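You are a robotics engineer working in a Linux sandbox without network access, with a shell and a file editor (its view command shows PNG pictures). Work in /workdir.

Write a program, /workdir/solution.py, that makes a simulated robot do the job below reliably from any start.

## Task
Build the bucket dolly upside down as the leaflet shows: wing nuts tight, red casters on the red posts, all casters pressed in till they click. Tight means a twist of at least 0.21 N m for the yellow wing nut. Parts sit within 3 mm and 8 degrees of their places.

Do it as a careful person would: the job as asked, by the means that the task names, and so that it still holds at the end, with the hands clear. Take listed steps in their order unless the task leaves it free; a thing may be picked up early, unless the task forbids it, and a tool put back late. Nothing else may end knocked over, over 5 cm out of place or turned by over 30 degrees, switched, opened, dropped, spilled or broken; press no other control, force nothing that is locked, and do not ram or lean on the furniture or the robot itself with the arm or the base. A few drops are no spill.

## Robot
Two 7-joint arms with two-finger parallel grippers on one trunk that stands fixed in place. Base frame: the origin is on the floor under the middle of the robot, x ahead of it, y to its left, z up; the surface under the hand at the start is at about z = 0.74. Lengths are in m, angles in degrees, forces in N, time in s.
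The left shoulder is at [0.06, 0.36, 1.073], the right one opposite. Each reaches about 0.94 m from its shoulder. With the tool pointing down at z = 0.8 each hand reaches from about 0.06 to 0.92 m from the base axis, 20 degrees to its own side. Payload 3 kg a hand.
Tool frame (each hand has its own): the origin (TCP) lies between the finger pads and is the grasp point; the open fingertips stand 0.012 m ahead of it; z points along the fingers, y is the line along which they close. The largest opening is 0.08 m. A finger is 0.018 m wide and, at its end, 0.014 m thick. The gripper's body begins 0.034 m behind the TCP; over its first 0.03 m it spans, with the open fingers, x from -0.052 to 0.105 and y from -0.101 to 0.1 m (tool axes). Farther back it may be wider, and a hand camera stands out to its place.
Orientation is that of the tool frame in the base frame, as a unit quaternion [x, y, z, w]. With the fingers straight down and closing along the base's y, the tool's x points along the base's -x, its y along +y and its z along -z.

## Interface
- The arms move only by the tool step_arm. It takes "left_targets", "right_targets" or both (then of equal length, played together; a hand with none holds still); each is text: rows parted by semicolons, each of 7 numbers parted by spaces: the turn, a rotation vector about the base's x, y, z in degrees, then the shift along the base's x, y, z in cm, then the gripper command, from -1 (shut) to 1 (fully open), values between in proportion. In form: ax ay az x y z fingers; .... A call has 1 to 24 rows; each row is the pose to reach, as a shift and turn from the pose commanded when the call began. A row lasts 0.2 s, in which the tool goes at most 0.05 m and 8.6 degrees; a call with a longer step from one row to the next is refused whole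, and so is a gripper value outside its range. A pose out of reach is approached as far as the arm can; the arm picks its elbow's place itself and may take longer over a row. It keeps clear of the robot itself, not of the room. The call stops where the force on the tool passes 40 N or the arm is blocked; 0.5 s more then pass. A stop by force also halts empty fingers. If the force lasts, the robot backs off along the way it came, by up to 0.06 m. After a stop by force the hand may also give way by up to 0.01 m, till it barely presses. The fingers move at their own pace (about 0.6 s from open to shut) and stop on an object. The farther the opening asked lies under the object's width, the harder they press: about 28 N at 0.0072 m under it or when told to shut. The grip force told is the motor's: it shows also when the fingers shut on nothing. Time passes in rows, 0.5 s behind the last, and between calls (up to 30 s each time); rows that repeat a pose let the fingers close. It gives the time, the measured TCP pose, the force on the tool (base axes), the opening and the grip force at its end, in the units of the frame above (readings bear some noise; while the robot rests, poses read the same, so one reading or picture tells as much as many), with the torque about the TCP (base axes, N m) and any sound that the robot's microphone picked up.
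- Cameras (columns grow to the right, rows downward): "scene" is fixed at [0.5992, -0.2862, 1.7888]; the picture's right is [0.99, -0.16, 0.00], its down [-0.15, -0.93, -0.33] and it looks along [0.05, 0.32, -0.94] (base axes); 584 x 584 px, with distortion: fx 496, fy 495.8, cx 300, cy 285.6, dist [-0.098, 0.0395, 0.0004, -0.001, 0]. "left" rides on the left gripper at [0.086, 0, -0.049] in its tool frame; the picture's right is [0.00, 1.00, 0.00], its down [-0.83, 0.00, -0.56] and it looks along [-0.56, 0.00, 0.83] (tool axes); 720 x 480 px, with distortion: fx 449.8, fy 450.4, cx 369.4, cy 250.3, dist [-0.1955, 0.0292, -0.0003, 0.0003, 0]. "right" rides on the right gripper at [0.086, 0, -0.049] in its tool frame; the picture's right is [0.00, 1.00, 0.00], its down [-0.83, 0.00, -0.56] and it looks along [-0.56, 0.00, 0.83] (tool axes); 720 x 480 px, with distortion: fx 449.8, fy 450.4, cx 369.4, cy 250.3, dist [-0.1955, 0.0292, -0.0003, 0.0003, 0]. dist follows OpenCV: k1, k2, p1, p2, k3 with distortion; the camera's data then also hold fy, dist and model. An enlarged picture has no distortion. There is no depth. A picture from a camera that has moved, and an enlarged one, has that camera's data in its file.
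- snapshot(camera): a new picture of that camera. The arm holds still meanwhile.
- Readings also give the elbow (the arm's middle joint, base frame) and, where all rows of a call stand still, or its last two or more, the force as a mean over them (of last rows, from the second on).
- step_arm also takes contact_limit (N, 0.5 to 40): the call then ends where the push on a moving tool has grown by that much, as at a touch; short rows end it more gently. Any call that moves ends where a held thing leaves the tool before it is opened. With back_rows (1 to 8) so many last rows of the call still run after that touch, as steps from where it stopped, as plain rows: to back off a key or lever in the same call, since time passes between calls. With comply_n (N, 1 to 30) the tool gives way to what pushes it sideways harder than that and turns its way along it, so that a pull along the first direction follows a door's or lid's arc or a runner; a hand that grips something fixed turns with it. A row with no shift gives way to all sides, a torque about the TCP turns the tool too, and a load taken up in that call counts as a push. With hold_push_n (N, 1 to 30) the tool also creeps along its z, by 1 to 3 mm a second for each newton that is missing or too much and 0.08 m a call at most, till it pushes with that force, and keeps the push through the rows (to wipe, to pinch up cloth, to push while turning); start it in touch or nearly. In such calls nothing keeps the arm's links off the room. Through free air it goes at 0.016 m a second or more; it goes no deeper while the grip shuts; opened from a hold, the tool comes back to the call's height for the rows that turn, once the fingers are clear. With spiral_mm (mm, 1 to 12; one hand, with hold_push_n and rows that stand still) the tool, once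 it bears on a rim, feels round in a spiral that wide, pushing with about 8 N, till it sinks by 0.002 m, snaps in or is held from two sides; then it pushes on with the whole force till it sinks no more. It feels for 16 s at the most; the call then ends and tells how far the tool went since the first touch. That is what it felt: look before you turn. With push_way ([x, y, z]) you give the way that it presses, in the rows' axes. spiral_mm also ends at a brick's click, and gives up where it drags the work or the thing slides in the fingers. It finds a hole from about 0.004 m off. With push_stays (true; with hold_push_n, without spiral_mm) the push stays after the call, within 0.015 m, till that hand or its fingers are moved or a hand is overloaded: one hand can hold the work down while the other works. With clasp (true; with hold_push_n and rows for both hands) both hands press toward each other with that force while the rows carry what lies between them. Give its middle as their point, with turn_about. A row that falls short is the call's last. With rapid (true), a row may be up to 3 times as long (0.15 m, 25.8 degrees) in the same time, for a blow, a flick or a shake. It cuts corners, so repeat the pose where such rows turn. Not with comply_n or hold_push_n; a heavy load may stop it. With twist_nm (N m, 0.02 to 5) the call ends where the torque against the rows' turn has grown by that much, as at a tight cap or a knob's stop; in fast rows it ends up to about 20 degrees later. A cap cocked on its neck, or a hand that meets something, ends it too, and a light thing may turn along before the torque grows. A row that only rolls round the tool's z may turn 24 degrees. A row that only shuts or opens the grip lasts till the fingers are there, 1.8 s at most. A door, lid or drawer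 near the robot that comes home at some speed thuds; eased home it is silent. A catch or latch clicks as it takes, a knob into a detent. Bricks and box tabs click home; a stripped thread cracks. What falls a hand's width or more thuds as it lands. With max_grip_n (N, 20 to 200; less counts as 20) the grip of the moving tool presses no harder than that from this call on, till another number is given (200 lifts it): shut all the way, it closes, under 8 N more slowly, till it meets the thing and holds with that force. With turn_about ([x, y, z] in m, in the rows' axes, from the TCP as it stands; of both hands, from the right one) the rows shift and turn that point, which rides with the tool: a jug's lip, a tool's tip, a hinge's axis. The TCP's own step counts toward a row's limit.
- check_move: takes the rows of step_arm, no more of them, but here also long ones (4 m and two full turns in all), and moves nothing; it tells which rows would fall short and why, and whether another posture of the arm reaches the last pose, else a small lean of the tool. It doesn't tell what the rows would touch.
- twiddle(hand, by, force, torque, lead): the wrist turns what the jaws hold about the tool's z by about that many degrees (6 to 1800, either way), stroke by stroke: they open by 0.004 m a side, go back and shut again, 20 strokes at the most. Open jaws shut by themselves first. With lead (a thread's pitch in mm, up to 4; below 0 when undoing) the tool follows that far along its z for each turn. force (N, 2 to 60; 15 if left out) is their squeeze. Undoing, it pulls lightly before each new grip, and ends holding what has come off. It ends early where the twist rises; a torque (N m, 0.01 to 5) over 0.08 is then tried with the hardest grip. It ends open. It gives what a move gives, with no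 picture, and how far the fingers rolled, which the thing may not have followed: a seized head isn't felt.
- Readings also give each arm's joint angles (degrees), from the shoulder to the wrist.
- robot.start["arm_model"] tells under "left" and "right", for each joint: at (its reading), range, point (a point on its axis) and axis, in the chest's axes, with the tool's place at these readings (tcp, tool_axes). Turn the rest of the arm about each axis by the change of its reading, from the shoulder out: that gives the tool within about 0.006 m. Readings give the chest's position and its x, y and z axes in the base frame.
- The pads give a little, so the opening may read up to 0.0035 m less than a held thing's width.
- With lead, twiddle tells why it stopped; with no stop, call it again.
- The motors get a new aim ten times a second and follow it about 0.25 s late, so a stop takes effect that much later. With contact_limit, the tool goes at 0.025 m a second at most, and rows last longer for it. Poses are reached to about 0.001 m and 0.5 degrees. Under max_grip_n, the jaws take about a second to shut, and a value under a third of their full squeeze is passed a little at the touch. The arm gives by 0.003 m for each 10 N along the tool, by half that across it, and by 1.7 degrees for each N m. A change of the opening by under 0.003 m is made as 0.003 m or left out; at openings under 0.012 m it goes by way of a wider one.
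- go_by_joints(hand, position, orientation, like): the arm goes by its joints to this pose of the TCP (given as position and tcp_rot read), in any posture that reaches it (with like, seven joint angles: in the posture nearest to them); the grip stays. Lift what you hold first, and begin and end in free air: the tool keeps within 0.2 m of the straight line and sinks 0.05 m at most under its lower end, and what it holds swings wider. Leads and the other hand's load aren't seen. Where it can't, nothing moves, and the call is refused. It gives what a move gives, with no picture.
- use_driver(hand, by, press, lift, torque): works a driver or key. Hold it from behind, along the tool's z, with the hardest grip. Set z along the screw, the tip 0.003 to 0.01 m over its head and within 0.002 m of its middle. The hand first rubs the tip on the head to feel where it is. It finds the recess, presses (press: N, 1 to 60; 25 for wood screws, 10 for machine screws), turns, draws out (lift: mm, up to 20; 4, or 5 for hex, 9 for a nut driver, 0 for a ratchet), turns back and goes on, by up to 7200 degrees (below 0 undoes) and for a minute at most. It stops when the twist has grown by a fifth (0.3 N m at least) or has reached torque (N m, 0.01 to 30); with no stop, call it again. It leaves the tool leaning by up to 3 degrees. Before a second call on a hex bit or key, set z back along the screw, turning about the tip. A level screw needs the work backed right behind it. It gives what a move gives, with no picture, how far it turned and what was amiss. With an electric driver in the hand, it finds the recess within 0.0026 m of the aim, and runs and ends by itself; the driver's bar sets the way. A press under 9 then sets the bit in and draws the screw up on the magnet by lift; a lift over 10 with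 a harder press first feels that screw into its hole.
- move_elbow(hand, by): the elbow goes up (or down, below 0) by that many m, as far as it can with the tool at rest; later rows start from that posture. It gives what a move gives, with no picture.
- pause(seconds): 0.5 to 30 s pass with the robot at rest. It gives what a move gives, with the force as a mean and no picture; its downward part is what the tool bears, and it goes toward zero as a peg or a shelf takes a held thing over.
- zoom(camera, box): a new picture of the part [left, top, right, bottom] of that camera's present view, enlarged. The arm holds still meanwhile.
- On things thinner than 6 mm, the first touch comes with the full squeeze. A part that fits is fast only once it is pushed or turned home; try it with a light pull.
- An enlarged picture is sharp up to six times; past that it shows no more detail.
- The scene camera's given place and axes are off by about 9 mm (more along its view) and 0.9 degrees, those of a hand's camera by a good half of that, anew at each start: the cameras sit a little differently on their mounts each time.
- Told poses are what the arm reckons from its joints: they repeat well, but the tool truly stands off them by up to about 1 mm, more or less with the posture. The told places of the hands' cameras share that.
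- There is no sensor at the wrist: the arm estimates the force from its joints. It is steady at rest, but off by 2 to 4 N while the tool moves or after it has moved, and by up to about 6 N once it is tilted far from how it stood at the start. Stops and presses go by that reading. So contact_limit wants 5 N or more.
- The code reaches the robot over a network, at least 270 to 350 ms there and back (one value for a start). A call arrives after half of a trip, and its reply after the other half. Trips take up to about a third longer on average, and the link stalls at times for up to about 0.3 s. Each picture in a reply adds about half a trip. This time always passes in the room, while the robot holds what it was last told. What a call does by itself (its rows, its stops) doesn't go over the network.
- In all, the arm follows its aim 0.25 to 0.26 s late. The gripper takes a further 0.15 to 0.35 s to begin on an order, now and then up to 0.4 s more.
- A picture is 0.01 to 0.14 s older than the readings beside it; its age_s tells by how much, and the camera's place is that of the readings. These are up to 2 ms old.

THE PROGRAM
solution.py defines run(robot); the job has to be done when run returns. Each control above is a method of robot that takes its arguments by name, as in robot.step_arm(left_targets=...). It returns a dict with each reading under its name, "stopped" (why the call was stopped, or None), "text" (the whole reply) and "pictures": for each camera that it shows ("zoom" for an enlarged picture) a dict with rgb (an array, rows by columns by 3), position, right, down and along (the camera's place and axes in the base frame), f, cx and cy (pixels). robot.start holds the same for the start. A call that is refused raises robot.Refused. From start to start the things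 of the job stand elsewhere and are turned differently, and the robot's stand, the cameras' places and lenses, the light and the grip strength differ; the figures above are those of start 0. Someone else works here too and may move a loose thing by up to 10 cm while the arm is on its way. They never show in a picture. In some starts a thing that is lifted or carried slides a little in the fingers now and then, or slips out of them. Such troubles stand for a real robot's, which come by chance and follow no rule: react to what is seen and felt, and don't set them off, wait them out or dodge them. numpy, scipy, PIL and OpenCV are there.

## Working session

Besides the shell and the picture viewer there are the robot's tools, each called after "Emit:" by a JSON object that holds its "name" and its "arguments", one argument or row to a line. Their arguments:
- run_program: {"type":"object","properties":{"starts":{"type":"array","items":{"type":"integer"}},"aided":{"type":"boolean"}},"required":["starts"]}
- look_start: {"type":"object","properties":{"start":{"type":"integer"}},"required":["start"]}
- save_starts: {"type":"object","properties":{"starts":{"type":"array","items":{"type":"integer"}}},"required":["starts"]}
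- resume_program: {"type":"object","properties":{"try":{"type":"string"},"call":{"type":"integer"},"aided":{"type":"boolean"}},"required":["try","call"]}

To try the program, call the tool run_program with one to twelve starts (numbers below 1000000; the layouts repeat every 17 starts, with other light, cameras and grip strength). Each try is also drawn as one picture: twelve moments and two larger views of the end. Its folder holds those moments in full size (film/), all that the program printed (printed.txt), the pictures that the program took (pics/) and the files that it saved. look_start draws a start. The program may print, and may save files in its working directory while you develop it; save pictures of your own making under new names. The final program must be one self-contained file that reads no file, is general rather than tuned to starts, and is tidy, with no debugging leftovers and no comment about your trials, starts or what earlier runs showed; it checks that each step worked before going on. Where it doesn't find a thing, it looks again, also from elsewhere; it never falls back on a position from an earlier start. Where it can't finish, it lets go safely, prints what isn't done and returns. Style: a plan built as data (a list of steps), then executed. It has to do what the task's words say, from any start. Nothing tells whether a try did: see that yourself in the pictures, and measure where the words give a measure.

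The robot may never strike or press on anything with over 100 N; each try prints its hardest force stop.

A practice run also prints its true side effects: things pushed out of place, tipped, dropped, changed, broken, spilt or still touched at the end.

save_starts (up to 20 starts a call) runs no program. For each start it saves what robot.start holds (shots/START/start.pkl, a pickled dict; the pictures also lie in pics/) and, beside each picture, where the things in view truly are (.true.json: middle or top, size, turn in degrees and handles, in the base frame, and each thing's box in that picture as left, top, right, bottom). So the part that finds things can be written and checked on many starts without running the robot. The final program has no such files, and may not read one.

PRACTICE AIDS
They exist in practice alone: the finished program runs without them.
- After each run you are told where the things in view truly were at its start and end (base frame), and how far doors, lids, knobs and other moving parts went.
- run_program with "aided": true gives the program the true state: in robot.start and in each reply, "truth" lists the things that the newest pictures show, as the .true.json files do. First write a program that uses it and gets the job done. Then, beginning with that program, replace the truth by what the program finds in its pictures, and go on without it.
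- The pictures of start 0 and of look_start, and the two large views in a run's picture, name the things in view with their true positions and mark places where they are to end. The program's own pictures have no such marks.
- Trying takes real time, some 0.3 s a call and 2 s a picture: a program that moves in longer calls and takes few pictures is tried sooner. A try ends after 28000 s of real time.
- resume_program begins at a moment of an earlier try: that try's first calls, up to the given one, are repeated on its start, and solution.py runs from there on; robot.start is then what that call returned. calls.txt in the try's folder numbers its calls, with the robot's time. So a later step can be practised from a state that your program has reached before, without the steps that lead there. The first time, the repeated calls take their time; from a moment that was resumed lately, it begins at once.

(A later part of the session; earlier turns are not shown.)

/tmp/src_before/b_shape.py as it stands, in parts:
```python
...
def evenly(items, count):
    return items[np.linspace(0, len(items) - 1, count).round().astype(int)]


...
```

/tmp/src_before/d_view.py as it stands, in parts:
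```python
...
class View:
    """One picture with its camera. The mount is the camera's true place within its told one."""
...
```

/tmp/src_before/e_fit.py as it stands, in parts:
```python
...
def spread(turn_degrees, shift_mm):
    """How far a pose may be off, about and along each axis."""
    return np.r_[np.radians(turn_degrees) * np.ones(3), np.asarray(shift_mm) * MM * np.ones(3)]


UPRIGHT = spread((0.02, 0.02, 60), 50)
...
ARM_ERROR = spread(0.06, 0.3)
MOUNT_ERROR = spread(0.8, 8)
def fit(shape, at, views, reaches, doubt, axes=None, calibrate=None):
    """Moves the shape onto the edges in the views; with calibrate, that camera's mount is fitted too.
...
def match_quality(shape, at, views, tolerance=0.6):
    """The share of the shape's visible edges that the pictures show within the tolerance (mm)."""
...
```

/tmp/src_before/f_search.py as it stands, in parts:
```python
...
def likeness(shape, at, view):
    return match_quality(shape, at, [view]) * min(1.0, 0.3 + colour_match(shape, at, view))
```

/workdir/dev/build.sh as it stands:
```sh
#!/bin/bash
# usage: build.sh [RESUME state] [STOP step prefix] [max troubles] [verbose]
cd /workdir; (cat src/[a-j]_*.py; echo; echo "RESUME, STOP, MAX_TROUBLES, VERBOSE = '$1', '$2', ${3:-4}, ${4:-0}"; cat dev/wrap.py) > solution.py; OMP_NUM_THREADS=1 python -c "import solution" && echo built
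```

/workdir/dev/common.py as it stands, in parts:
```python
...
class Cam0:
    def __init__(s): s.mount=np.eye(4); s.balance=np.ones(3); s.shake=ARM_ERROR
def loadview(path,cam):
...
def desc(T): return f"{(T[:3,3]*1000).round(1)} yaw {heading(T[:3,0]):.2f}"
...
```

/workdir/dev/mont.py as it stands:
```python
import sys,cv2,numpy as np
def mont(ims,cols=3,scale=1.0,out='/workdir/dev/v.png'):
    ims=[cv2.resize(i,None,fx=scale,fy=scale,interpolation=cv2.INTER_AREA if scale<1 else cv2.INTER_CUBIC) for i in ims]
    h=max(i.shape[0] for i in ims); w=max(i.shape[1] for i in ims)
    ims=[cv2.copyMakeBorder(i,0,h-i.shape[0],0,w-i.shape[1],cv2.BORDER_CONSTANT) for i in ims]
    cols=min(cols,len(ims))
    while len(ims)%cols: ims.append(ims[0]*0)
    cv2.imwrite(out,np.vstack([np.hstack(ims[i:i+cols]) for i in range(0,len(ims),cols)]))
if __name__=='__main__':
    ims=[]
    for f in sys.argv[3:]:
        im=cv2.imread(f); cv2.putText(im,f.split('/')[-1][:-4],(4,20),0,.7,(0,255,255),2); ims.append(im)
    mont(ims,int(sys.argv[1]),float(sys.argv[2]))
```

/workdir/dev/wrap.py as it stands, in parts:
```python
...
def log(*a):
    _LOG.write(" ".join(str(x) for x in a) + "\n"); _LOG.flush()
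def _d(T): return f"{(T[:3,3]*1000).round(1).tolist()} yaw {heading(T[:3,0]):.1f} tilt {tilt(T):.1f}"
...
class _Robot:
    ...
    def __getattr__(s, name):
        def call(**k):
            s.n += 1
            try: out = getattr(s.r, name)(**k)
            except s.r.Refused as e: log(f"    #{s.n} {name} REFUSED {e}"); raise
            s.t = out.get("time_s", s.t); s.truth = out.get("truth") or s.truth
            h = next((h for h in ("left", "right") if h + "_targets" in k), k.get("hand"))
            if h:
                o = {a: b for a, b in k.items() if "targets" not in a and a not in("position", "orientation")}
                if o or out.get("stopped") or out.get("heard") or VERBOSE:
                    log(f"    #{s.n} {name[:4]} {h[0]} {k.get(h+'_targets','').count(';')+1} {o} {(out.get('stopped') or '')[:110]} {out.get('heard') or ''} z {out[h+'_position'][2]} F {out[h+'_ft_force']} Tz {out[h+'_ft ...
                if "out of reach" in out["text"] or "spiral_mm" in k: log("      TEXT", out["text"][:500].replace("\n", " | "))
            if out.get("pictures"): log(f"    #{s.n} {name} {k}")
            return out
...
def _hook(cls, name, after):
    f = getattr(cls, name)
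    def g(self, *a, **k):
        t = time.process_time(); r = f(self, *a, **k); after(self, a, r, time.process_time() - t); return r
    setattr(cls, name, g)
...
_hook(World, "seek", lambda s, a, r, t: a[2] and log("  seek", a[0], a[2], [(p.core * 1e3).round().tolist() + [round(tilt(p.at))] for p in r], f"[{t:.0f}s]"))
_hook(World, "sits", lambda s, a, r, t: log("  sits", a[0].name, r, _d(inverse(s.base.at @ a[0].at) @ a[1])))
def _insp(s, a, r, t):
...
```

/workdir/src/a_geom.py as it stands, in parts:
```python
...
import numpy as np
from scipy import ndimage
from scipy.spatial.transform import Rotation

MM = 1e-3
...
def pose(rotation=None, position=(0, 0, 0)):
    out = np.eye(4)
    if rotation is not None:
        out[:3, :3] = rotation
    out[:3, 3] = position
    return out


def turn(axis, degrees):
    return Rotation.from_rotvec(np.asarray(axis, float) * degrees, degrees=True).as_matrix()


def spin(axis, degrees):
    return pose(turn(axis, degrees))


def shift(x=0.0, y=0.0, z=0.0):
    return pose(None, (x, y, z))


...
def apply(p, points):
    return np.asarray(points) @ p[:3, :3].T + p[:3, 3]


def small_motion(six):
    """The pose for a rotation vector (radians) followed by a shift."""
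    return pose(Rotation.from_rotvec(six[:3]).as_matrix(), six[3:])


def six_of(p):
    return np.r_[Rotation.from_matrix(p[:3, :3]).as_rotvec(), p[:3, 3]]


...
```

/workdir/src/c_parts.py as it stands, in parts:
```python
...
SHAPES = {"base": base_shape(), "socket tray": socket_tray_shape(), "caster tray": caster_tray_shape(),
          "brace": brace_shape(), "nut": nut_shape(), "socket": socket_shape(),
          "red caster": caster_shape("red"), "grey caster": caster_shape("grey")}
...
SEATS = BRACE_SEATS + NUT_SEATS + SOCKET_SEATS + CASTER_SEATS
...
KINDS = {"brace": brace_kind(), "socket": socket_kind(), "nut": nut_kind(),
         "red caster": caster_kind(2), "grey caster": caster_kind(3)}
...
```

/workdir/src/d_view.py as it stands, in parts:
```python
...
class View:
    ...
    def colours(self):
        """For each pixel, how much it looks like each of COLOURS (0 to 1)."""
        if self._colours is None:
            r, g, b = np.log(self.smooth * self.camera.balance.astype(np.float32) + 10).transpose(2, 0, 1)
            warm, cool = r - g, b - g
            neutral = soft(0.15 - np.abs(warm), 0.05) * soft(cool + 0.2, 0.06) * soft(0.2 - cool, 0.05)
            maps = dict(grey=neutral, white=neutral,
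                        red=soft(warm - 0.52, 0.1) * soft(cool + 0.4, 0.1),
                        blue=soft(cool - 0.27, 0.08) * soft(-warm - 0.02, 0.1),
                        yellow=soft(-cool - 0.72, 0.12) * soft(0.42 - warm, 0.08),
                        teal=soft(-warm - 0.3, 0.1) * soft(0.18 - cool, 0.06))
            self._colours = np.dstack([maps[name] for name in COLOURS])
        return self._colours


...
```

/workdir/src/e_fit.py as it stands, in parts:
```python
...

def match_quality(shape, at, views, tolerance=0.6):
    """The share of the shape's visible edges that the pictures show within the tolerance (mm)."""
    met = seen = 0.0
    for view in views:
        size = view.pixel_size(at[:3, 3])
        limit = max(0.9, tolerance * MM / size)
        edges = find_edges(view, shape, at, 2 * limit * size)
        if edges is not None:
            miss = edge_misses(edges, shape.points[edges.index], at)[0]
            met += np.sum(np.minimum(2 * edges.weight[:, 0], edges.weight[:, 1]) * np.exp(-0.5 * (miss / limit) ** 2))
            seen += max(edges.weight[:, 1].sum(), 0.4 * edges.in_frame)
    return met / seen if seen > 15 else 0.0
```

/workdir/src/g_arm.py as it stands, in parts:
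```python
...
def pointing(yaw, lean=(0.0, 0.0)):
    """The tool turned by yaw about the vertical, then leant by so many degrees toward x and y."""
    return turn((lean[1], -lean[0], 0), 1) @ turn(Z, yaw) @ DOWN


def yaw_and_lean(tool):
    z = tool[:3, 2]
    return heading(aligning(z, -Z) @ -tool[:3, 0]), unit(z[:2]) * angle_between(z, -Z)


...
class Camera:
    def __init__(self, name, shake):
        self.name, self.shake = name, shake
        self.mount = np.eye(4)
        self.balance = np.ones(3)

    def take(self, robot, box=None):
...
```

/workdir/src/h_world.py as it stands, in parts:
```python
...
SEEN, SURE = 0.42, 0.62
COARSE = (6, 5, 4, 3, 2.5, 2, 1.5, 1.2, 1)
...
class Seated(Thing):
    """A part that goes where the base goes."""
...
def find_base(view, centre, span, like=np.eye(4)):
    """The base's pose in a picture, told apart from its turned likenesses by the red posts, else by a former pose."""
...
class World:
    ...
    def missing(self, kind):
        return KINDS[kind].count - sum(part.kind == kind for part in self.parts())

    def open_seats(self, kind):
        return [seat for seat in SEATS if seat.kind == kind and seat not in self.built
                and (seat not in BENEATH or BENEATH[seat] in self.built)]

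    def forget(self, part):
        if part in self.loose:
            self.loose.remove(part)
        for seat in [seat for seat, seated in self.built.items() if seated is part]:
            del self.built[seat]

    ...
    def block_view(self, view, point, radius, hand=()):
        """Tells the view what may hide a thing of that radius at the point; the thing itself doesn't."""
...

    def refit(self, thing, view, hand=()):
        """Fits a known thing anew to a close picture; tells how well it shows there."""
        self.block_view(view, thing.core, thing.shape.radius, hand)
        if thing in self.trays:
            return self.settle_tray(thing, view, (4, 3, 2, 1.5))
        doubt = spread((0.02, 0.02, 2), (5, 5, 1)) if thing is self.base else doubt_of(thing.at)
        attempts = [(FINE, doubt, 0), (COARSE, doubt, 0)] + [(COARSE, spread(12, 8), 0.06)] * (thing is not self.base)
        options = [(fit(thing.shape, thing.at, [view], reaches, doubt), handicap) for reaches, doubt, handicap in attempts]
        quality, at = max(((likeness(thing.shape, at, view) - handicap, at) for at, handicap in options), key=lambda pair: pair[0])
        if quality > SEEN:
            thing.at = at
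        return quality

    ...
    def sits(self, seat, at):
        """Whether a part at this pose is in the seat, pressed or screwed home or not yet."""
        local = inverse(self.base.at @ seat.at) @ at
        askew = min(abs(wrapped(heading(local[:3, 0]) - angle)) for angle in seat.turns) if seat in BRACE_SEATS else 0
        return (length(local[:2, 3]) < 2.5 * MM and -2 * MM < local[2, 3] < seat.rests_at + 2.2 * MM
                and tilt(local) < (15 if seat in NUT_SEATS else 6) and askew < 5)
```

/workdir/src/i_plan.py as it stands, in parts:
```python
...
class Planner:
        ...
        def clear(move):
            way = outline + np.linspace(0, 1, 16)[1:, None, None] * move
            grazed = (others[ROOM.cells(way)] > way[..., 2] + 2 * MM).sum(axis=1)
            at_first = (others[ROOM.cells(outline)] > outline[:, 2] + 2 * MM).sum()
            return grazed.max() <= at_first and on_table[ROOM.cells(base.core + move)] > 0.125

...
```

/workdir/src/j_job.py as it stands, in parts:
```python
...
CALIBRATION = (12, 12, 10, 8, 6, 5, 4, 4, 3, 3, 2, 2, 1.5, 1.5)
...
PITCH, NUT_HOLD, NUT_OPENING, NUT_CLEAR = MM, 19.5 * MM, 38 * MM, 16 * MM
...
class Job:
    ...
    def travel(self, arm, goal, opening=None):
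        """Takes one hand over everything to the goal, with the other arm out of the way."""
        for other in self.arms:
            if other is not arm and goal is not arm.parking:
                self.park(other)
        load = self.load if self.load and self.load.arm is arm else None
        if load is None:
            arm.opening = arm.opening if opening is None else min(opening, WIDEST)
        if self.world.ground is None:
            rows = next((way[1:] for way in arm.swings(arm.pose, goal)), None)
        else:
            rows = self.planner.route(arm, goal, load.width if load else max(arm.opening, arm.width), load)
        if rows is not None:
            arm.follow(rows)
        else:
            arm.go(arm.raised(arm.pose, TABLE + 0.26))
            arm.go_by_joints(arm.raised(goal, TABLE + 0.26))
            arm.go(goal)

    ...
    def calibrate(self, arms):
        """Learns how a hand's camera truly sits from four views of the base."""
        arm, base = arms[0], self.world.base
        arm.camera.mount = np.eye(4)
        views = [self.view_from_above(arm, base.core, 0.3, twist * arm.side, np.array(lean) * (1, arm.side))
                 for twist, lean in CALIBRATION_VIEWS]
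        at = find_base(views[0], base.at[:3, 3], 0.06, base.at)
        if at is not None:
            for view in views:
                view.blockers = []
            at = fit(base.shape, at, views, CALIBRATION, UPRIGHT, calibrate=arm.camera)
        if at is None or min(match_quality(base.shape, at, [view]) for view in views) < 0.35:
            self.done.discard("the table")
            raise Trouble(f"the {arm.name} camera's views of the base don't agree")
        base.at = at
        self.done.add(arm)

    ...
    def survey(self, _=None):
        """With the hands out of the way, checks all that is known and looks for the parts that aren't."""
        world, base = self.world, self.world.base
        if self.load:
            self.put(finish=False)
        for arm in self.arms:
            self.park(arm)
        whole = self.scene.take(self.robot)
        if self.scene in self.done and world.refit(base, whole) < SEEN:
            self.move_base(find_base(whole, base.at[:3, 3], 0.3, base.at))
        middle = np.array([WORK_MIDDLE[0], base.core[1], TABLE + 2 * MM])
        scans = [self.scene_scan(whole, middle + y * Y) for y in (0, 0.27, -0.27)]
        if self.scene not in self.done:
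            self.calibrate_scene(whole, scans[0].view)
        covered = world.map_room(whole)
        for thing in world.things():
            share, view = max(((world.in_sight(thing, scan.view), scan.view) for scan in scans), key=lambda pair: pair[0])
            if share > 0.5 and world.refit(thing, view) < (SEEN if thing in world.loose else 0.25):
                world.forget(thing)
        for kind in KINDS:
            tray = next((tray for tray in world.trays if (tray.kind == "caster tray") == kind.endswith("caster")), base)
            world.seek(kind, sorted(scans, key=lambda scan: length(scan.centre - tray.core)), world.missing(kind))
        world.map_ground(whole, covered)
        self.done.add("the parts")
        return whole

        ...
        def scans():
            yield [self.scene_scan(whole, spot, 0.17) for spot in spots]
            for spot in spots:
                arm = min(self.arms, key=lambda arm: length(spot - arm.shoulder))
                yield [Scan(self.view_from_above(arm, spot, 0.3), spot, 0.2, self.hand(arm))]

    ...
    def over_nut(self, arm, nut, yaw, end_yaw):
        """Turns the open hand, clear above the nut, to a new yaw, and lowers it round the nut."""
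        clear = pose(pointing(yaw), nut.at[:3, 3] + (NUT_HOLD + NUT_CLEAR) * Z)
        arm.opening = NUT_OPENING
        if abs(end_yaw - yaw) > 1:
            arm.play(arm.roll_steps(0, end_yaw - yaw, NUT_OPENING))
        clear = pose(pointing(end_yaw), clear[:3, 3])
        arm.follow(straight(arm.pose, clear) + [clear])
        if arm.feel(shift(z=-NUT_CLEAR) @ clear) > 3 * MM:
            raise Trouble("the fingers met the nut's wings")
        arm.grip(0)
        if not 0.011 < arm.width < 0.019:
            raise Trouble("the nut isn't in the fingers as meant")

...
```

View /workdir/dev/v.png

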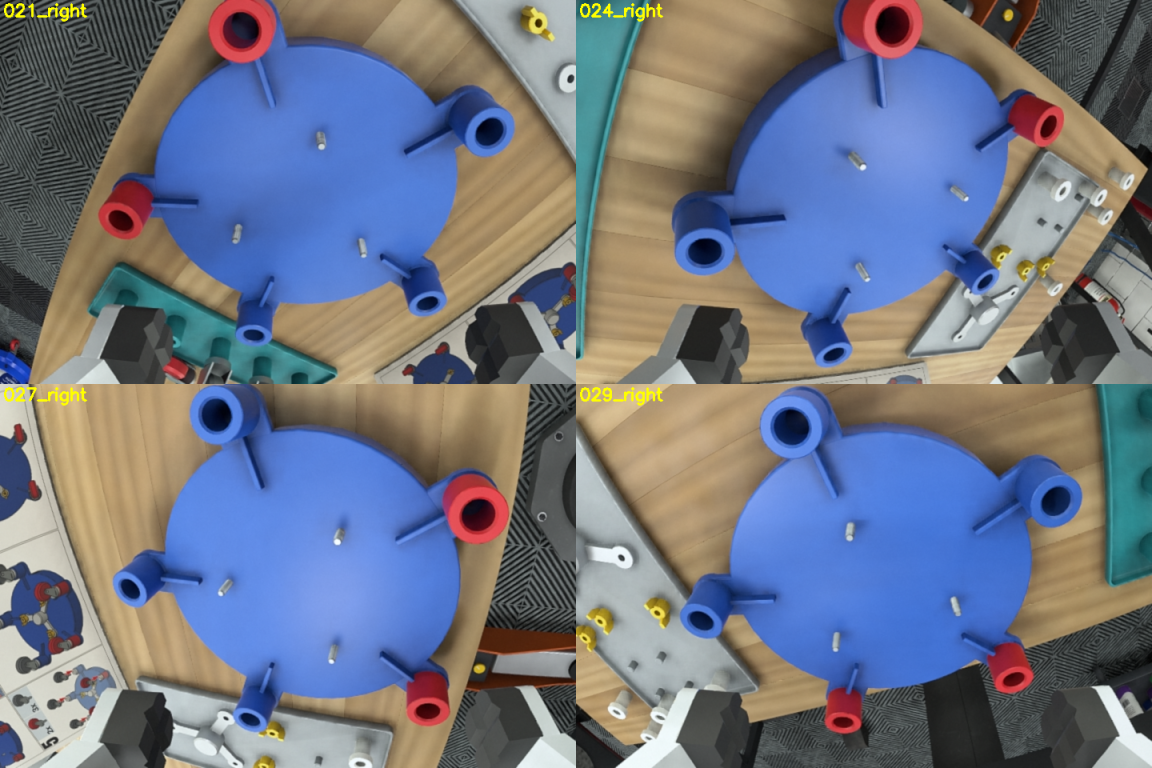

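```bash
cd /workdir/dev; cat ../runs/017_start1/pics/021_right.json | head -c 700; echo; cat >> common.py <<'E'
import json
def runview(path,cam):
    j=json.load(open(path+'.json')); j['rgb']=cv2.imread(path+'.png')[:,:,::-1].copy()
    if 'fx' in j and 'f' not in j: j['f']=j['fx']
    return View(j,cam)
E
cat > t15.py <<'E'
from common import *
cam=Camera('right',ARM_ERROR)
views=[runview(f'../runs/017_start1/pics/0{k}_right',cam) for k in (21,24,27,29)]
b=pose(turn(Z,-91.6),(.673,-.0454,.7394)); sh=SHAPES['base']
at=find_base(views[0],b[:3,3],.06,b); print(None if at is None else desc(at))
if at is None: at=b
for v in views: v.blockers=[]
at=fit(sh,at,views,CALIBRATION,UPRIGHT,calibrate=cam); print(desc(at),six_of(cam.mount),[match_quality(sh,at,[v]) for v in views])
E
OMP_NUM_THREADS=1 python t15.py; cat ../src/f_search.py
```

```text
{"position": [0.5715, 0.0877, 1.0056], "right": [0.7996, 0.6005, 0.0003], "down": [0.4953, -0.66, 0.5649], "along": [0.3394, -0.4515, -0.8251], "f": 449.8, "cx": 369.4, "cy": 250.3, "fy": 450.4, "dist": [-0.1955, 0.0292, -0.0003, 0.0003, 0], "model": "radial", "age_s": 0.031}
[672.7 -33.3 745.3] yaw -91.43
[672.5 -32.5 739. ] yaw -91.13 [ 0.0025 -0.0006 -0.0064  0.0005 -0.0034  0.0047] [np.float64(0.804094834145989), np.float64(0.15926912650789576), np.float64(0.09575360609315112), np.float64(0.10876856961101912)]


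# ---------------------------------------------------------------- searching a picture for a shape

class Grid:
    """Square cells on a level, indexed by x and y."""

    def __init__(self, low, high, step):
        self.low, self.step = np.array(low[:2], float), step
        self.size = tuple(np.ceil((np.array(high[:2]) - self.low) / step).astype(int) + 1)

    def cells(self, points):
        index = np.rint((points[..., :2] - self.low) / self.step).astype(int)
        return np.clip(index[..., 0], 0, self.size[0] - 1), np.clip(index[..., 1], 0, self.size[1] - 1)

    def points(self, height):
        x, y = np.meshgrid(*(self.low[k] + self.step * np.arange(self.size[k]) for k in (0, 1)), indexing="ij")
        return np.dstack([x, y, np.full(x.shape, height)])

    def disc(self, radius):
        return cv2.getStructuringElement(cv2.MORPH_ELLIPSE, (2 * int(round(radius / self.step)) + 1,) * 2)


TABLE = 0.74
ROOM = Grid((0.2, -0.95), (1.3, 0.95), 2 * MM)
SLANTS = 8


def edge_responses(picture):
    """For each of SLANTS directions, how well an edge that runs that way shows at or beside each cell."""
    slopes = [cv2.Sobel(picture, cv2.CV_32F, *order, scale=0.25) for order in ((0, 1), (1, 0))]
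    strongest = np.argmax(slopes[0] ** 2 + slopes[1] ** 2, axis=2)[..., None]
    dx, dy = (np.take_along_axis(slope, strongest, axis=2)[..., 0] for slope in slopes)
    strength = np.clip((np.hypot(dx, dy) / (0.5 * picture.mean(axis=2) + 60) - 0.03) / 0.14, 0, 1)
    across = np.arctan2(dy, dx)
    sharp = [np.float32(strength * np.sin(across - np.pi * k / SLANTS) ** 4) for k in range(SLANTS)]
    return np.array([0.5 * (s + cv2.dilate(s, np.ones((3, 3)))) for s in sharp])


def on_plane(points, eye, level):
    return eye + (points - eye) * ((level - eye[2]) / (points[..., 2:] - eye[2]))


def templates(shape, rotations, cores, eye, level, grid):
    """For the shape at each pose, which map to read at which cell beside its core's: edges, then faces."""
    lines = np.argmax(np.einsum("tij,ti->tj", rotations, eye - cores) @ SIGHT_LINES.T, axis=1)
    used, which = np.unique(lines, return_inverse=True)
    edge, along, face, colour = (np.array(column)[which] for column in zip(*(shape.sight(k) for k in used)))
    turned = rotations.transpose(0, 2, 1)
    edge, face = ((points - shape.core) @ turned + cores[:, None] for points in (edge, face))
    run = on_plane(edge + MM * along @ turned, eye, level) - on_plane(edge, eye, level)
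    slant = np.rint(np.arctan2(run[..., 1], run[..., 0]) * SLANTS / np.pi).astype(int) % SLANTS
    centre = on_plane(cores[:1], eye, level)

    def flat_index(layer, points):
        offset = np.rint((on_plane(points, eye, level) - centre) / grid.step).astype(int)
        return (layer * grid.size[0] + offset[..., 0]) * grid.size[1] + offset[..., 1]

    return flat_index(slant, edge), flat_index(SLANTS + colour, face)


def grouped(cells, side):
    """The cells' indices, square by square."""
    squares = (cells // max(side, 4)) @ (10000, 1)
    return [np.flatnonzero(squares == square) for square in np.unique(squares)]


def candidates(view, shape, rests, floor, centre, span, free, table, count):
    """The likeliest poses of the shape within span of the centre, resting on the floor in one of these ways.

    Its core must lie on a free cell of the room, and what shows beside the table counts for little."""
    step = float(np.clip(shape.radius / 25, MM, 4 * MM))
    rotations = np.array([turn(Z, yaw) @ rest for rest, period in rests
                          for yaw in np.arange(0, period, np.degrees(3 * step / shape.radius))])
    heights = floor - ((shape.corners - shape.core) @ rotations[:, 2].T).min(axis=0)
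    level, border = float(np.median(heights)), 2.5 * shape.radius
    grid = Grid(centre - span - border, centre + span + border, step)
    points = grid.points(level)
    pixels = view.pixels(points)
    framed = view.inside(pixels) * (0.3 + 0.7 * table[ROOM.cells(on_plane(points, view.eye, TABLE))])
    blur = max(0.4 * step / view.pixel_size(centre), 0.1)
    picture = sample(cv2.GaussianBlur(view.smooth, (0, 0), blur), pixels)
    maps = np.float32(np.vstack([edge_responses(picture), nearest(view.colours, pixels).transpose(2, 0, 1)]) * framed)
    window = (int(0.6 * shape.radius / step),) * 2
    likely = ((cv2.blur(maps[SLANTS + shape.solids[0].colour], window) > 0.3) & (free[ROOM.cells(points)] > 0)
              & (cv2.blur(maps[:SLANTS].max(axis=0), (2 * window[0],) * 2) > 0.06)
              & (np.abs(points - centre)[..., :2].max(axis=2) < span))
    cells = np.argwhere(likely)
    if len(rotations) > 400:
        cells = cells[cells.sum(axis=1) % 2 == 0]
    scored = []
    for patch in grouped(cells, 0.07 * length(view.eye - centre) / step):
        spots, flat = points[tuple(cells[patch].T)], cells[patch] @ (grid.size[1], 1)
        cores = on_plane(spots.mean(axis=0), view.eye, heights[:, None])
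        edges, faces = (sum(maps.take(column[:, None] + flat, mode="clip") for column in index.T) / index.shape[1]
                        for index in templates(shape, rotations, cores, view.eye, level, grid))
        scores = edges * (0.2 + 0.8 * faces)
        for part in grouped(cells[patch], shape.radius / step):
            for best in np.argsort(-scores[:, part].max(axis=1))[:20]:
                k = part[scores[best, part].argmax()]
                scored.append((scores[best, k], on_plane(spots[k], view.eye, heights[best]), rotations[best]))
    chosen = []
    for _, core, rotation in sorted(scored, key=lambda entry: -entry[0]):
        at = pose(rotation, core - rotation @ shape.core)
        near = [p for p in chosen if length(apply(p, shape.core) - core) < 0.4 * shape.radius]
        if len(near) < 4 and all(turn_between(p, at) > 25 for p in near):
            chosen.append(at)
        if len(chosen) == count:
            break
    return chosen


def sight_of(shape, at, view):
    return shape.sight(int(np.argmax(SIGHT_LINES @ (apply(inverse(at), view.eye) - shape.middle))))


def colour_match(shape, at, view):
    """How much the shape's faces have their own colours in the picture."""
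    sight = sight_of(shape, at, view)
    points = apply(at, sight.face)
    pixels = view.pixels(points)
    keep = view.inside(pixels) & view.shows(points)
    return float(nearest(view.colours, pixels)[keep, sight.colour[keep]].mean()) if keep.sum() > 2 else 0.8


def likeness(shape, at, view):
    return match_quality(shape, at, [view]) * min(1.0, 0.3 + colour_match(shape, at, view))
```

View /workdir/runs/017_start8/film.png

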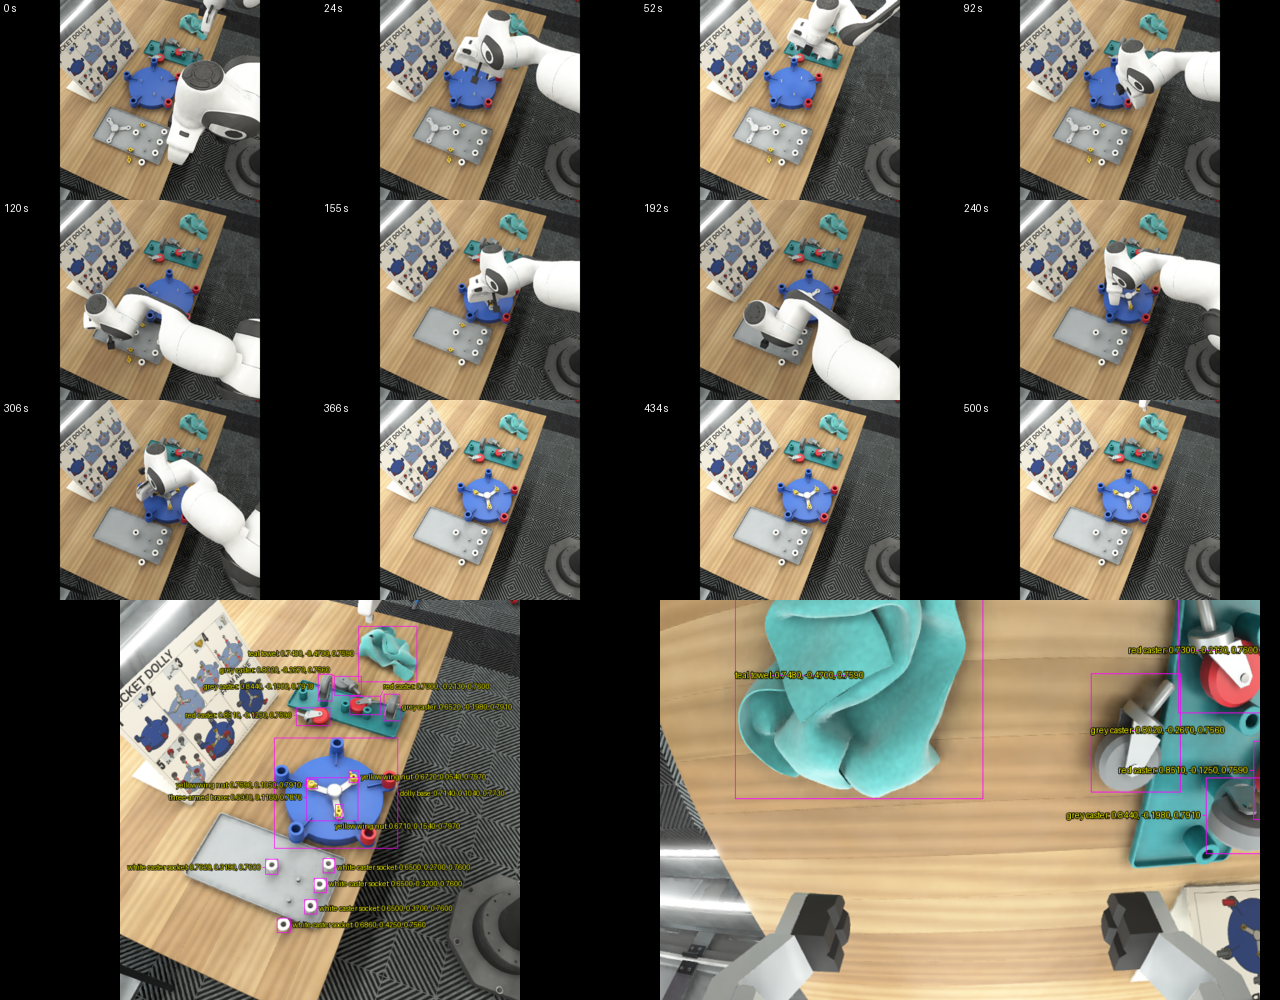

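```bash
cd /workdir; cat src/c_parts.py
```

```text
# ---------------------------------------------------------------- the kit (sizes in mm; z is each part's axis)

DECK = 36 * MM
POST_TOP = 66 * MM
STUD_TOP = 54.7 * MM
BRACE_ARM = 5.6 * MM
SOCKET_BODY = 25 * MM
SOCKET_HEIGHT = 32 * MM
STEM = 27 * MM
WHEEL = np.array([13, 0, 36.2]) * MM
POSTS = [shift(*135 * MM * toward(90 + 72 * k)) for k in range(5)]
POST_COLOURS = ("blue", "blue", "red", "red", "blue")
STUDS = [shift(*58 * MM * toward(90 + 120 * k)) for k in range(3)]
PEGS = [shift(x * MM, y * MM) for x, y in ((-130, 50), (-130, 0), (-130, -50), (-80, 50), (-80, 0))]
CUPS = [shift(64 * MM * k, 8 * MM) for k in range(-2, 3)]


def base_shape():
    solids = [lathe([(116.4, 0), (116.4, 35.8)], "blue", sides=60)]
    for k, (at, colour) in enumerate(zip(POSTS, POST_COLOURS)):
        solids += [lathe([(16.8, 35.8), (16.8, 66)], colour, at, 24), bore(9.5, 64.9, colour, at),
                   lathe([(18.9, 28.6), (18.9, 35.8)], "blue", at, 20),
                   block((108, 135), (-18.9, 18.9), (28.6, 35.8), "blue", spin(Z, 90 + 72 * k)),
                   block((82, 119), (-2, 2), (35.8, 44), "blue", spin(Z, 90 + 72 * k))]
    solids += [lathe([(2.4, 35.8), (2.4, 54), (1.8, 54.6)], "grey", at, 12) for at in STUDS]
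    return Shape(solids, 3)


def brace_shape():
    solids = [lathe([(18, 0), (18, 21), (16, 23)], "grey")]
    for k, at in enumerate(STUDS):
        solids += [block((8, 58), (-7.7, 7.7), (0, 5.6), "grey", spin(Z, 90 + 120 * k)),
                   lathe([(11.6, 0), (11.6, 5.6)], "grey", at, 24), bore(3.7, 5.6, "grey", at)]
    return Shape(solids, 2)


def nut_shape():
    wing = [(6.5, 1.7), (10.9, 1.7), (15, 8.7), (15, 18.3), (9, 18.3), (6.5, 12.3)]
    solids = [lathe([(8, 0), (8, 12.2)], "yellow"), bore(3.35, 12.3, "yellow")]
    return Shape(solids + [prism(wing, -1.95, 1.95, "yellow", spin(Z, a) @ spin(X, 90)) for a in (0, 180)], 1)


def socket_shape():
    return Shape([lathe([(8.3, 0), (9, 0.8), (9, 25)], "white"), lathe([(13, 25), (13, 31.8)], "white"),
                  bore(5.5, 30.9, "white")], 1.3)


def caster_shape(colour):
    axle = shift(*WHEEL) @ spin(X, 90)
    plate = [(-12.8, 8.2), (15, 8.2), (21, 37.1), (17.1, 42.9), (8.9, 42.9), (5.2, 37.1)]
    return Shape([lathe([(21, -10), (25, -6), (25, 6), (21, 10)], colour, axle, 32),
                  lathe([(3.6, -27), (5, -25.5), (5, 0)], "grey", sides=14), lathe([(16, 0), (16, 8.2)], "grey"),
                  lathe([(3.6, -15), (3.6, 15)], "grey", axle, 10),
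                  prism(plate, 11.6, 14, "grey", spin(X, 90)), prism(plate, -14, -11.6, "grey", spin(X, 90))], 2)


def tray_shape(long, wide, colour, fittings):
    walls = [block((2 - a, a - 2), (b - 2.3, b), (0, 12), colour, spin(Z, angle))
             for angle, (a, b) in zip((0, 90, 180, 270), 2 * [(long / 2, wide / 2), (wide / 2, long / 2)])]
    floor = block((2.3 - long / 2, long / 2 - 2.3), (2.3 - wide / 2, wide / 2 - 2.3), (0, 4), colour)
    return Shape([floor] + walls + fittings, 4)


def socket_tray_shape():
    return tray_shape(319.5, 169.5, "grey", [lathe([(4, 4), (4, 15)], "grey", at, 12) for at in PEGS])


def caster_tray_shape():
    cups = [(lathe([(11.7, 4), (11.7, 34)], "teal", at, 20), bore(5.7, 34, "teal", at)) for at in CUPS]
    return tray_shape(319.5, 109.5, "teal", list(itertools.chain(*cups)))


SHAPES = {"base": base_shape(), "socket tray": socket_tray_shape(), "caster tray": caster_tray_shape(),
          "brace": brace_shape(), "nut": nut_shape(), "socket": socket_shape(),
          "red caster": caster_shape("red"), "grey caster": caster_shape("grey")}


@dataclass(eq=False)
class Seat:
    """A place that takes a part. The heights count from where the part ends."""
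    name: str
    kind: str
    at: np.ndarray
    turns: tuple
    mouth: float
    rests_at: float
    let_go_at: float


ANY_TURN = tuple(range(0, 360, 15))
BRACE_SEATS = [Seat("the brace", "brace", shift(z=DECK), (0, 120, 240), 19 * MM, 0, 3 * MM)]
NUT_SEATS = [Seat(f"wing nut {k + 1}", "nut", at @ shift(z=DECK + BRACE_ARM), ANY_TURN[:12], 13 * MM, 6.5 * MM, 7.5 * MM)
             for k, at in enumerate(STUDS)]
SOCKET_SEATS = [Seat(f"socket {k + 1}", "socket", at @ shift(z=42.3 * MM), (0,), 24 * MM, 0, 9 * MM)
                for k, at in enumerate(POSTS)]
CASTER_SEATS = [Seat(f"caster {k + 1}", "red caster" if colour == "red" else "grey caster", at @ shift(z=75 * MM),
                     ANY_TURN, 26.5 * MM, 1.5 * MM, 10 * MM) for k, (at, colour) in enumerate(zip(POSTS, POST_COLOURS))]
CUP_SEATS = [Seat("a cup", "", at @ shift(z=34 * MM), ANY_TURN, 27 * MM, 0, 10 * MM) for at in CUPS]
OPEN_FLOOR = Seat("a free spot", "", np.eye(4), (0,), 0, 0, 2 * MM)
LAST_RESORT = Seat("a free spot", "", np.eye(4), (0,), 15 * MM, 0, 20 * MM)
SEATS = BRACE_SEATS + NUT_SEATS + SOCKET_SEATS + CASTER_SEATS
BENEATH = dict(zip(NUT_SEATS + CASTER_SEATS, 3 * BRACE_SEATS + SOCKET_SEATS))

DOWN = np.diag([-1.0, 1.0, -1.0])
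Grasp = namedtuple("Grasp", "at width cost")
Kind = namedtuple("Kind", "count rests tumbled set_down symmetries grasps spans")


def grasps(point, width, closings, pitches, back, cost=0.0, within=np.eye(4)):
    """Tool poses on a part: closing along its y turned by each closing, pitched about that line, from both sides."""
    rotations = [turn(Z, closing + side) @ turn(Y, pitch) @ DOWN
                 for closing, side, pitch in itertools.product(closings, (0, 180), pitches)]
    return [Grasp(within @ pose(r, (np.array(point) - back * r[:, 2]) * MM), width * MM, cost) for r in rotations]


def span_of(point, width, closing):
    """A line across a part between two faces that the fingers can pinch."""
    return Grasp(pose(aligning(Y, closing), np.array(point) * MM), width * MM, 0.0)


def lying(tilts, rolls):
    """Ways to lie, each with the turn about the vertical after which it looks the same."""
    return [(turn(X, angle) @ turn(Z, roll), 360) for angle in tilts for roll in rolls]


def either_way(*angles):
    return sorted({sign * angle for angle in angles for sign in (-1, 1)})


def caster_kind(count):
    by_axle = grasps((9, 0, 33), 30, [0], either_way(0, 10, 20, 30, 45, 60, 75, 90, 105), 3)
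    by_tread = [grasp for about in either_way(0, 20, 40) for grasp in
                grasps((0, 0, 0), 50, [90], either_way(35, 40, 45, 50, 60, 75, 90, 105, 120, 135), 4,
                       0.3 + abs(about) / 60, shift(*WHEEL) @ spin(Y, about))]
    by_stem = grasps((0, 0, -13), 10, range(0, 180, 30), either_way(60, 75, 90, 105, 120, 135), 4, 1.5)
    rests = lying([0], [0]) + lying((80, 96, 114), either_way(0, 25, 55, 90, 125, 155) + [180])
    spans = ([span_of((9, 0, 33), 30, Y)] + [span_of(WHEEL / MM + 17 * turn(Y, -angle) @ X, 20, Y) for angle in (0, 45, 90, 135)]
             + [span_of((13, y, 36.2), 50, turn(Y, angle) @ X) for y in (-4, 0, 4) for angle in range(-60, 61, 15)]
             + [span_of((13, y, 30.6), 61.2, Z) for y in (-4, 0, 4)]
             + [span_of((0, 0, z), width, toward(angle)) for z, width in ((4, 32), (-12, 10), (-21, 10)) for angle in ANY_TURN[:12:2]])
    set_down = [turn(X, 91), turn(X, -91), turn(Y, 59), turn(Y, -97.7)]
    return Kind(count, rests, lying((55, 140), range(0, 360, 45)), set_down, [0], by_axle + by_tread + by_stem, spans)


def nut_kind():
    pitches = either_way(0, 10, 20, 30, 45, 60, 75, 90, 110, 130, 150, 165) + [180]
    holds = [grasp for back in (8, 10, 12.5) for grasp in
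             grasps((0, 0, 9), 16, [0], pitches, back, (back - 8) / 6) + grasps((0, 0, 12), 30, [90], pitches, back, back / 6)]
    spans = [span_of((0, 0, 8), 16, Y), span_of((0, 0, 14), 30, X)] + [span_of((x, 0, 14), 4, Y) for x in (-12, 12)]
    return Kind(3, [(np.eye(3), 180)], lying((45, 70, 90, 115, 140, 175), range(0, 180, 30)),
                [np.eye(3), turn(X, 90)], [0, 180], holds, spans)


def socket_kind():
    pitches = either_way(0, 10, 20, 30, 40, 47, 60, 75, 90, 110, 130, 140, 160) + [180]
    by_flange = grasps((0, 0, 28), 26, [0], pitches, 7)
    by_body = grasps((0, 0, 10), 18, [0], [p for p in pitches if abs(p) >= 90], 7, 0.5)
    spans = ([span_of((0, 0, z), width, toward(angle)) for z, width in ((28.5, 26), (12, 18)) for angle in ANY_TURN[:12]]
             + [span_of(7 * toward(angle) + 16 * Z, 32, Z) for angle in ANY_TURN[::2]])
    return Kind(5, [(np.eye(3), 1)], lying((81, 100), [0]) + [(turn(X, 180), 1)], [np.eye(3), turn(X, 81)],
                ANY_TURN, by_flange + by_body, spans)


def brace_kind():
    by_hub = grasps((0, 0, 18), 36, range(0, 180, 15), either_way(0, 10, 20, 30, 40), 4)
    spans = ([span_of((0, 0, 15), 36, toward(angle)) for angle in ANY_TURN[:12]]
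             + [span_of(38 * toward(angle + 90) + 3 * Z, 15.4, toward(angle)) for angle in (0, 120, 240)])
    return Kind(1, [(np.eye(3), 120)], lying((12,), range(0, 120, 30)), [np.eye(3)], [0], by_hub, spans)


KINDS = {"brace": brace_kind(), "socket": socket_kind(), "nut": nut_kind(),
         "red caster": caster_kind(2), "grey caster": caster_kind(3)}
POST_GRASPS = [grasp for at in POSTS for grasp in grasps((0, 0, 58), 33.6, range(0, 180, 15), either_way(0, 12, 24), 3, 0, at)]
SKEWS = [(np.eye(4), 0)] + [(spin(unit(axis), sign * angle), angle / 12) for sign in (-1, 1)
                            for axis, angle in ((X, 15), (Z, 15), (Z, 35), (Z + X, 20), (Z - X, 20))]
PAD_SPOTS = [(x, z) for x in (-6, 0, 6) for z in (0, 4, 7.5, 10)]


@functools.cache
def makeshift_grasps(kind):
    """Less firm holds for a part that lies awkwardly: at the pads' edges, or askew so that closing turns the part.

    Gives the tool's poses on the part before and after closing, the widths before and after, and the costs."""
    points, columns = evenly(SHAPES[kind].points, 600), []
    sides = np.array([spin(Y, angle) for angle in range(0, 360, 10)])
    for span, (x, z) in itertools.product(KINDS[kind].spans, PAD_SPOTS):
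        spot = shift(-x * MM, 0, -z * MM)
        square, usable = span.at @ sides @ spot, True
        for skew, cost in SKEWS:
            tools = span.at @ sides @ skew @ spot
            u, v, w = np.moveaxis((points - tools[:, None, :3, 3]) @ tools[:, :3, :3], 2, 0)
            between = (np.abs(u) < 10 * MM) & (w < 12.5 * MM)
            low, high = np.where(between, v, 0).min(axis=1), np.where(between, v, 0).max(axis=1)
            if cost == 0:
                usable = (high - low < span.width + MM) & ~((np.abs(u) < 0.025) & (w < -0.03)).any(axis=1)
            tools[:, :3, 3] += (low + high)[:, None] / 2 * tools[:, :3, 1]
            keep = usable & (high - low < 0.073)
            for flip in (np.eye(4), spin(Z, 180)):
                columns.append((tools[keep] @ flip, square[keep] @ flip, np.maximum(high - low, span.width)[keep],
                                np.full(keep.sum(), span.width), np.full(keep.sum(), cost + 2 * (z / 10) ** 2 + abs(x) / 8)))
    return [np.concatenate(column) for column in zip(*columns)]
```

```bash
cd /workdir; python - <<'E'
import re
def sub(f,a,b,n=1):
    s=open(f).read(); assert s.count(a)>=1,(f,a); open(f,'w').write(s.replace(a,b) if n==0 else s.replace(a,b,n))
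sub('src/a_geom.py','from scipy import ndimage\n','from scipy import ndimage, optimize\n')
sub('src/d_view.py','self.smooth * self.camera.balance.astype(np.float32) + 10','self.smooth + 10')
sub('src/g_arm.py','        self.balance = np.ones(3)\n','')
sub('src/e_fit.py','def match_quality(','''def reconcile(shape, poses, views):
    """From a thing's pose as each view of one camera alone gives it, finds that camera's mount and the one true pose."""
    points, camera = evenly(shape.points, 30), views[0].camera
    pixels = np.array([view.pixels(apply(at, points)) for at, view in zip(poses, views)])

    def placed(values):
        camera.mount = small_motion(values[:6] * MOUNT_ERROR)
        return shift(*values[6:9] * MM) @ poses[0] @ spin(Z, values[9])

    def misses(values):
        at = placed(values)
        return np.r_[(np.array([view.pixels(apply(at, points)) for view in views]) - pixels).ravel() / 3, values[:6]]

    return placed(optimize.least_squares(misses, np.zeros(10)).x)


def match_quality(''')
sub('src/j_job.py','''        at = find_base(views[0], base.at[:3, 3], 0.06, base.at)
        if at is not None:
            for view in views:
                view.blockers = []
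            at = fit(base.shape, at, views, CALIBRATION, UPRIGHT, calibrate=arm.camera)
        if at is None or min(match_quality(base.shape, at, [view]) for view in views) < 0.35:
''','''        found = {view: find_base(view, base.at[:3, 3], 0.06, base.at) for view in views}
        views, at = [view for view in views if found[view] is not None], None
        if len(views) > 2:
            at = reconcile(base.shape, [found[view] for view in views], views)
            at = fit(base.shape, at, views, CALIBRATION[2:], UPRIGHT, calibrate=arm.camera)
        if at is None or min(match_quality(base.shape, at, [view]) for view in views) < 0.35:
''')
sub('src/j_job.py','''                world.forget(thing)
        for kind in KINDS:
''','''                world.forget(thing)
        for seat in SEATS:
            if world.missing(seat.kind) and seat in world.open_seats(seat.kind):
                world.look_in_seat(seat, scans[0].view)
        for kind in KINDS:
''')
sub('src/h_world.py','''    def refit(self, thing''','''    def look_in_seat(self, seat, view, hand=()):
        """Notes a part in an open seat if the picture shows one there, whichever way it is turned."""
        shape, home = SHAPES[seat.kind], self.base.at @ seat.at
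        self.block_view(view, apply(home, shape.core), shape.radius, hand)
        starts = [home @ shift(z=height) @ spin(Z, angle) for angle in seat.turns for height in {0, seat.rests_at}]
        starts = sorted(starts, key=lambda at: -match_quality(shape, at, [view], 1.5))[:3]
        quality, at = max(((likeness(shape, at, view), at) for at in
                           (fit(shape, at, [view], COARSE[3:], spread((1, 1, 15), 1)) for at in starts)), key=lambda pair: pair[0])
        if quality > SEEN and self.sits(seat, at):
            self.built[seat] = Seated(seat.kind, at, self.base)

    def refit(self, thing''')
sub('src/j_job.py','''        clear = pose(pointing(yaw), nut.at[:3, 3] + (NUT_HOLD + NUT_CLEAR) * Z)
        arm.opening''','''        arm.opening''')
sub('src/j_job.py','''        clear = pose(pointing(end_yaw), clear[:3, 3])''','''        clear = pose(pointing(end_yaw), nut.at[:3, 3] + (NUT_HOLD + NUT_CLEAR) * Z)''')
sub('dev/wrap.py','''z {out[h+'_position'][2]} F''','''p {out[h+'_position']} yaw {yaw_and_lean(pose(Rotation.from_quat(out[h+'_tcp_rot']).as_matrix()))[0]:.1f} F''')
sub('dev/wrap.py','''_hook(World, "sits"''','''_hook(World, "look_in_seat", lambda s, a, r, t: a[0] in s.built and log("  found in seat", a[0].name, _d(s.built[a[0]].on_base)))
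_hook(World, "sits"''')
E
cd dev; sed -i 's/s.balance=np.ones(3); //' common.py; cat > t15.py <<'E'
from common import *
cam=Camera('right',ARM_ERROR)
views=[runview(f'../runs/017_start1/pics/0{k}_right',cam) for k in (21,24,27,29)]
b=pose(turn(Z,-91.6),(.673,-.0454,.7394)); sh=SHAPES['base']
t=time.time(); ps=[find_base(v,b[:3,3],.06,b) for v in views]; print([desc(p) for p in ps],time.time()-t)
at=reconcile(sh,ps,views); print(desc(at),six_of(cam.mount),time.time()-t)
at=fit(sh,at,views,CALIBRATION[2:],UPRIGHT,calibrate=cam); print(desc(at),six_of(cam.mount),[round(float(match_quality(sh,at,[v])),2) for v in views])
E
OMP_NUM_THREADS=1 python t15.py; ./build.sh 017_start8/st/93.gz 'stand the' 3 1
```

```text
['[672.7 -33.3 745.3] yaw -91.43', '[661.9 -45.9 747.8] yaw -91.50', '[663.5 -54.3 743.2] yaw -91.47', '[678.4 -56.3 745. ] yaw -91.50'] 2.6388099193573
[672.5 -45.6 739.9] yaw -91.60 [-0.0002 -0.0016  0.0017 -0.0071  0.005   0.0096] 2.6634840965270996
[672.5 -45.4 740.1] yaw -91.57 [ 0.0012 -0.0057 -0.0006 -0.0062  0.0055  0.0094] [0.72, 0.79, 0.72, 0.73]
built
```

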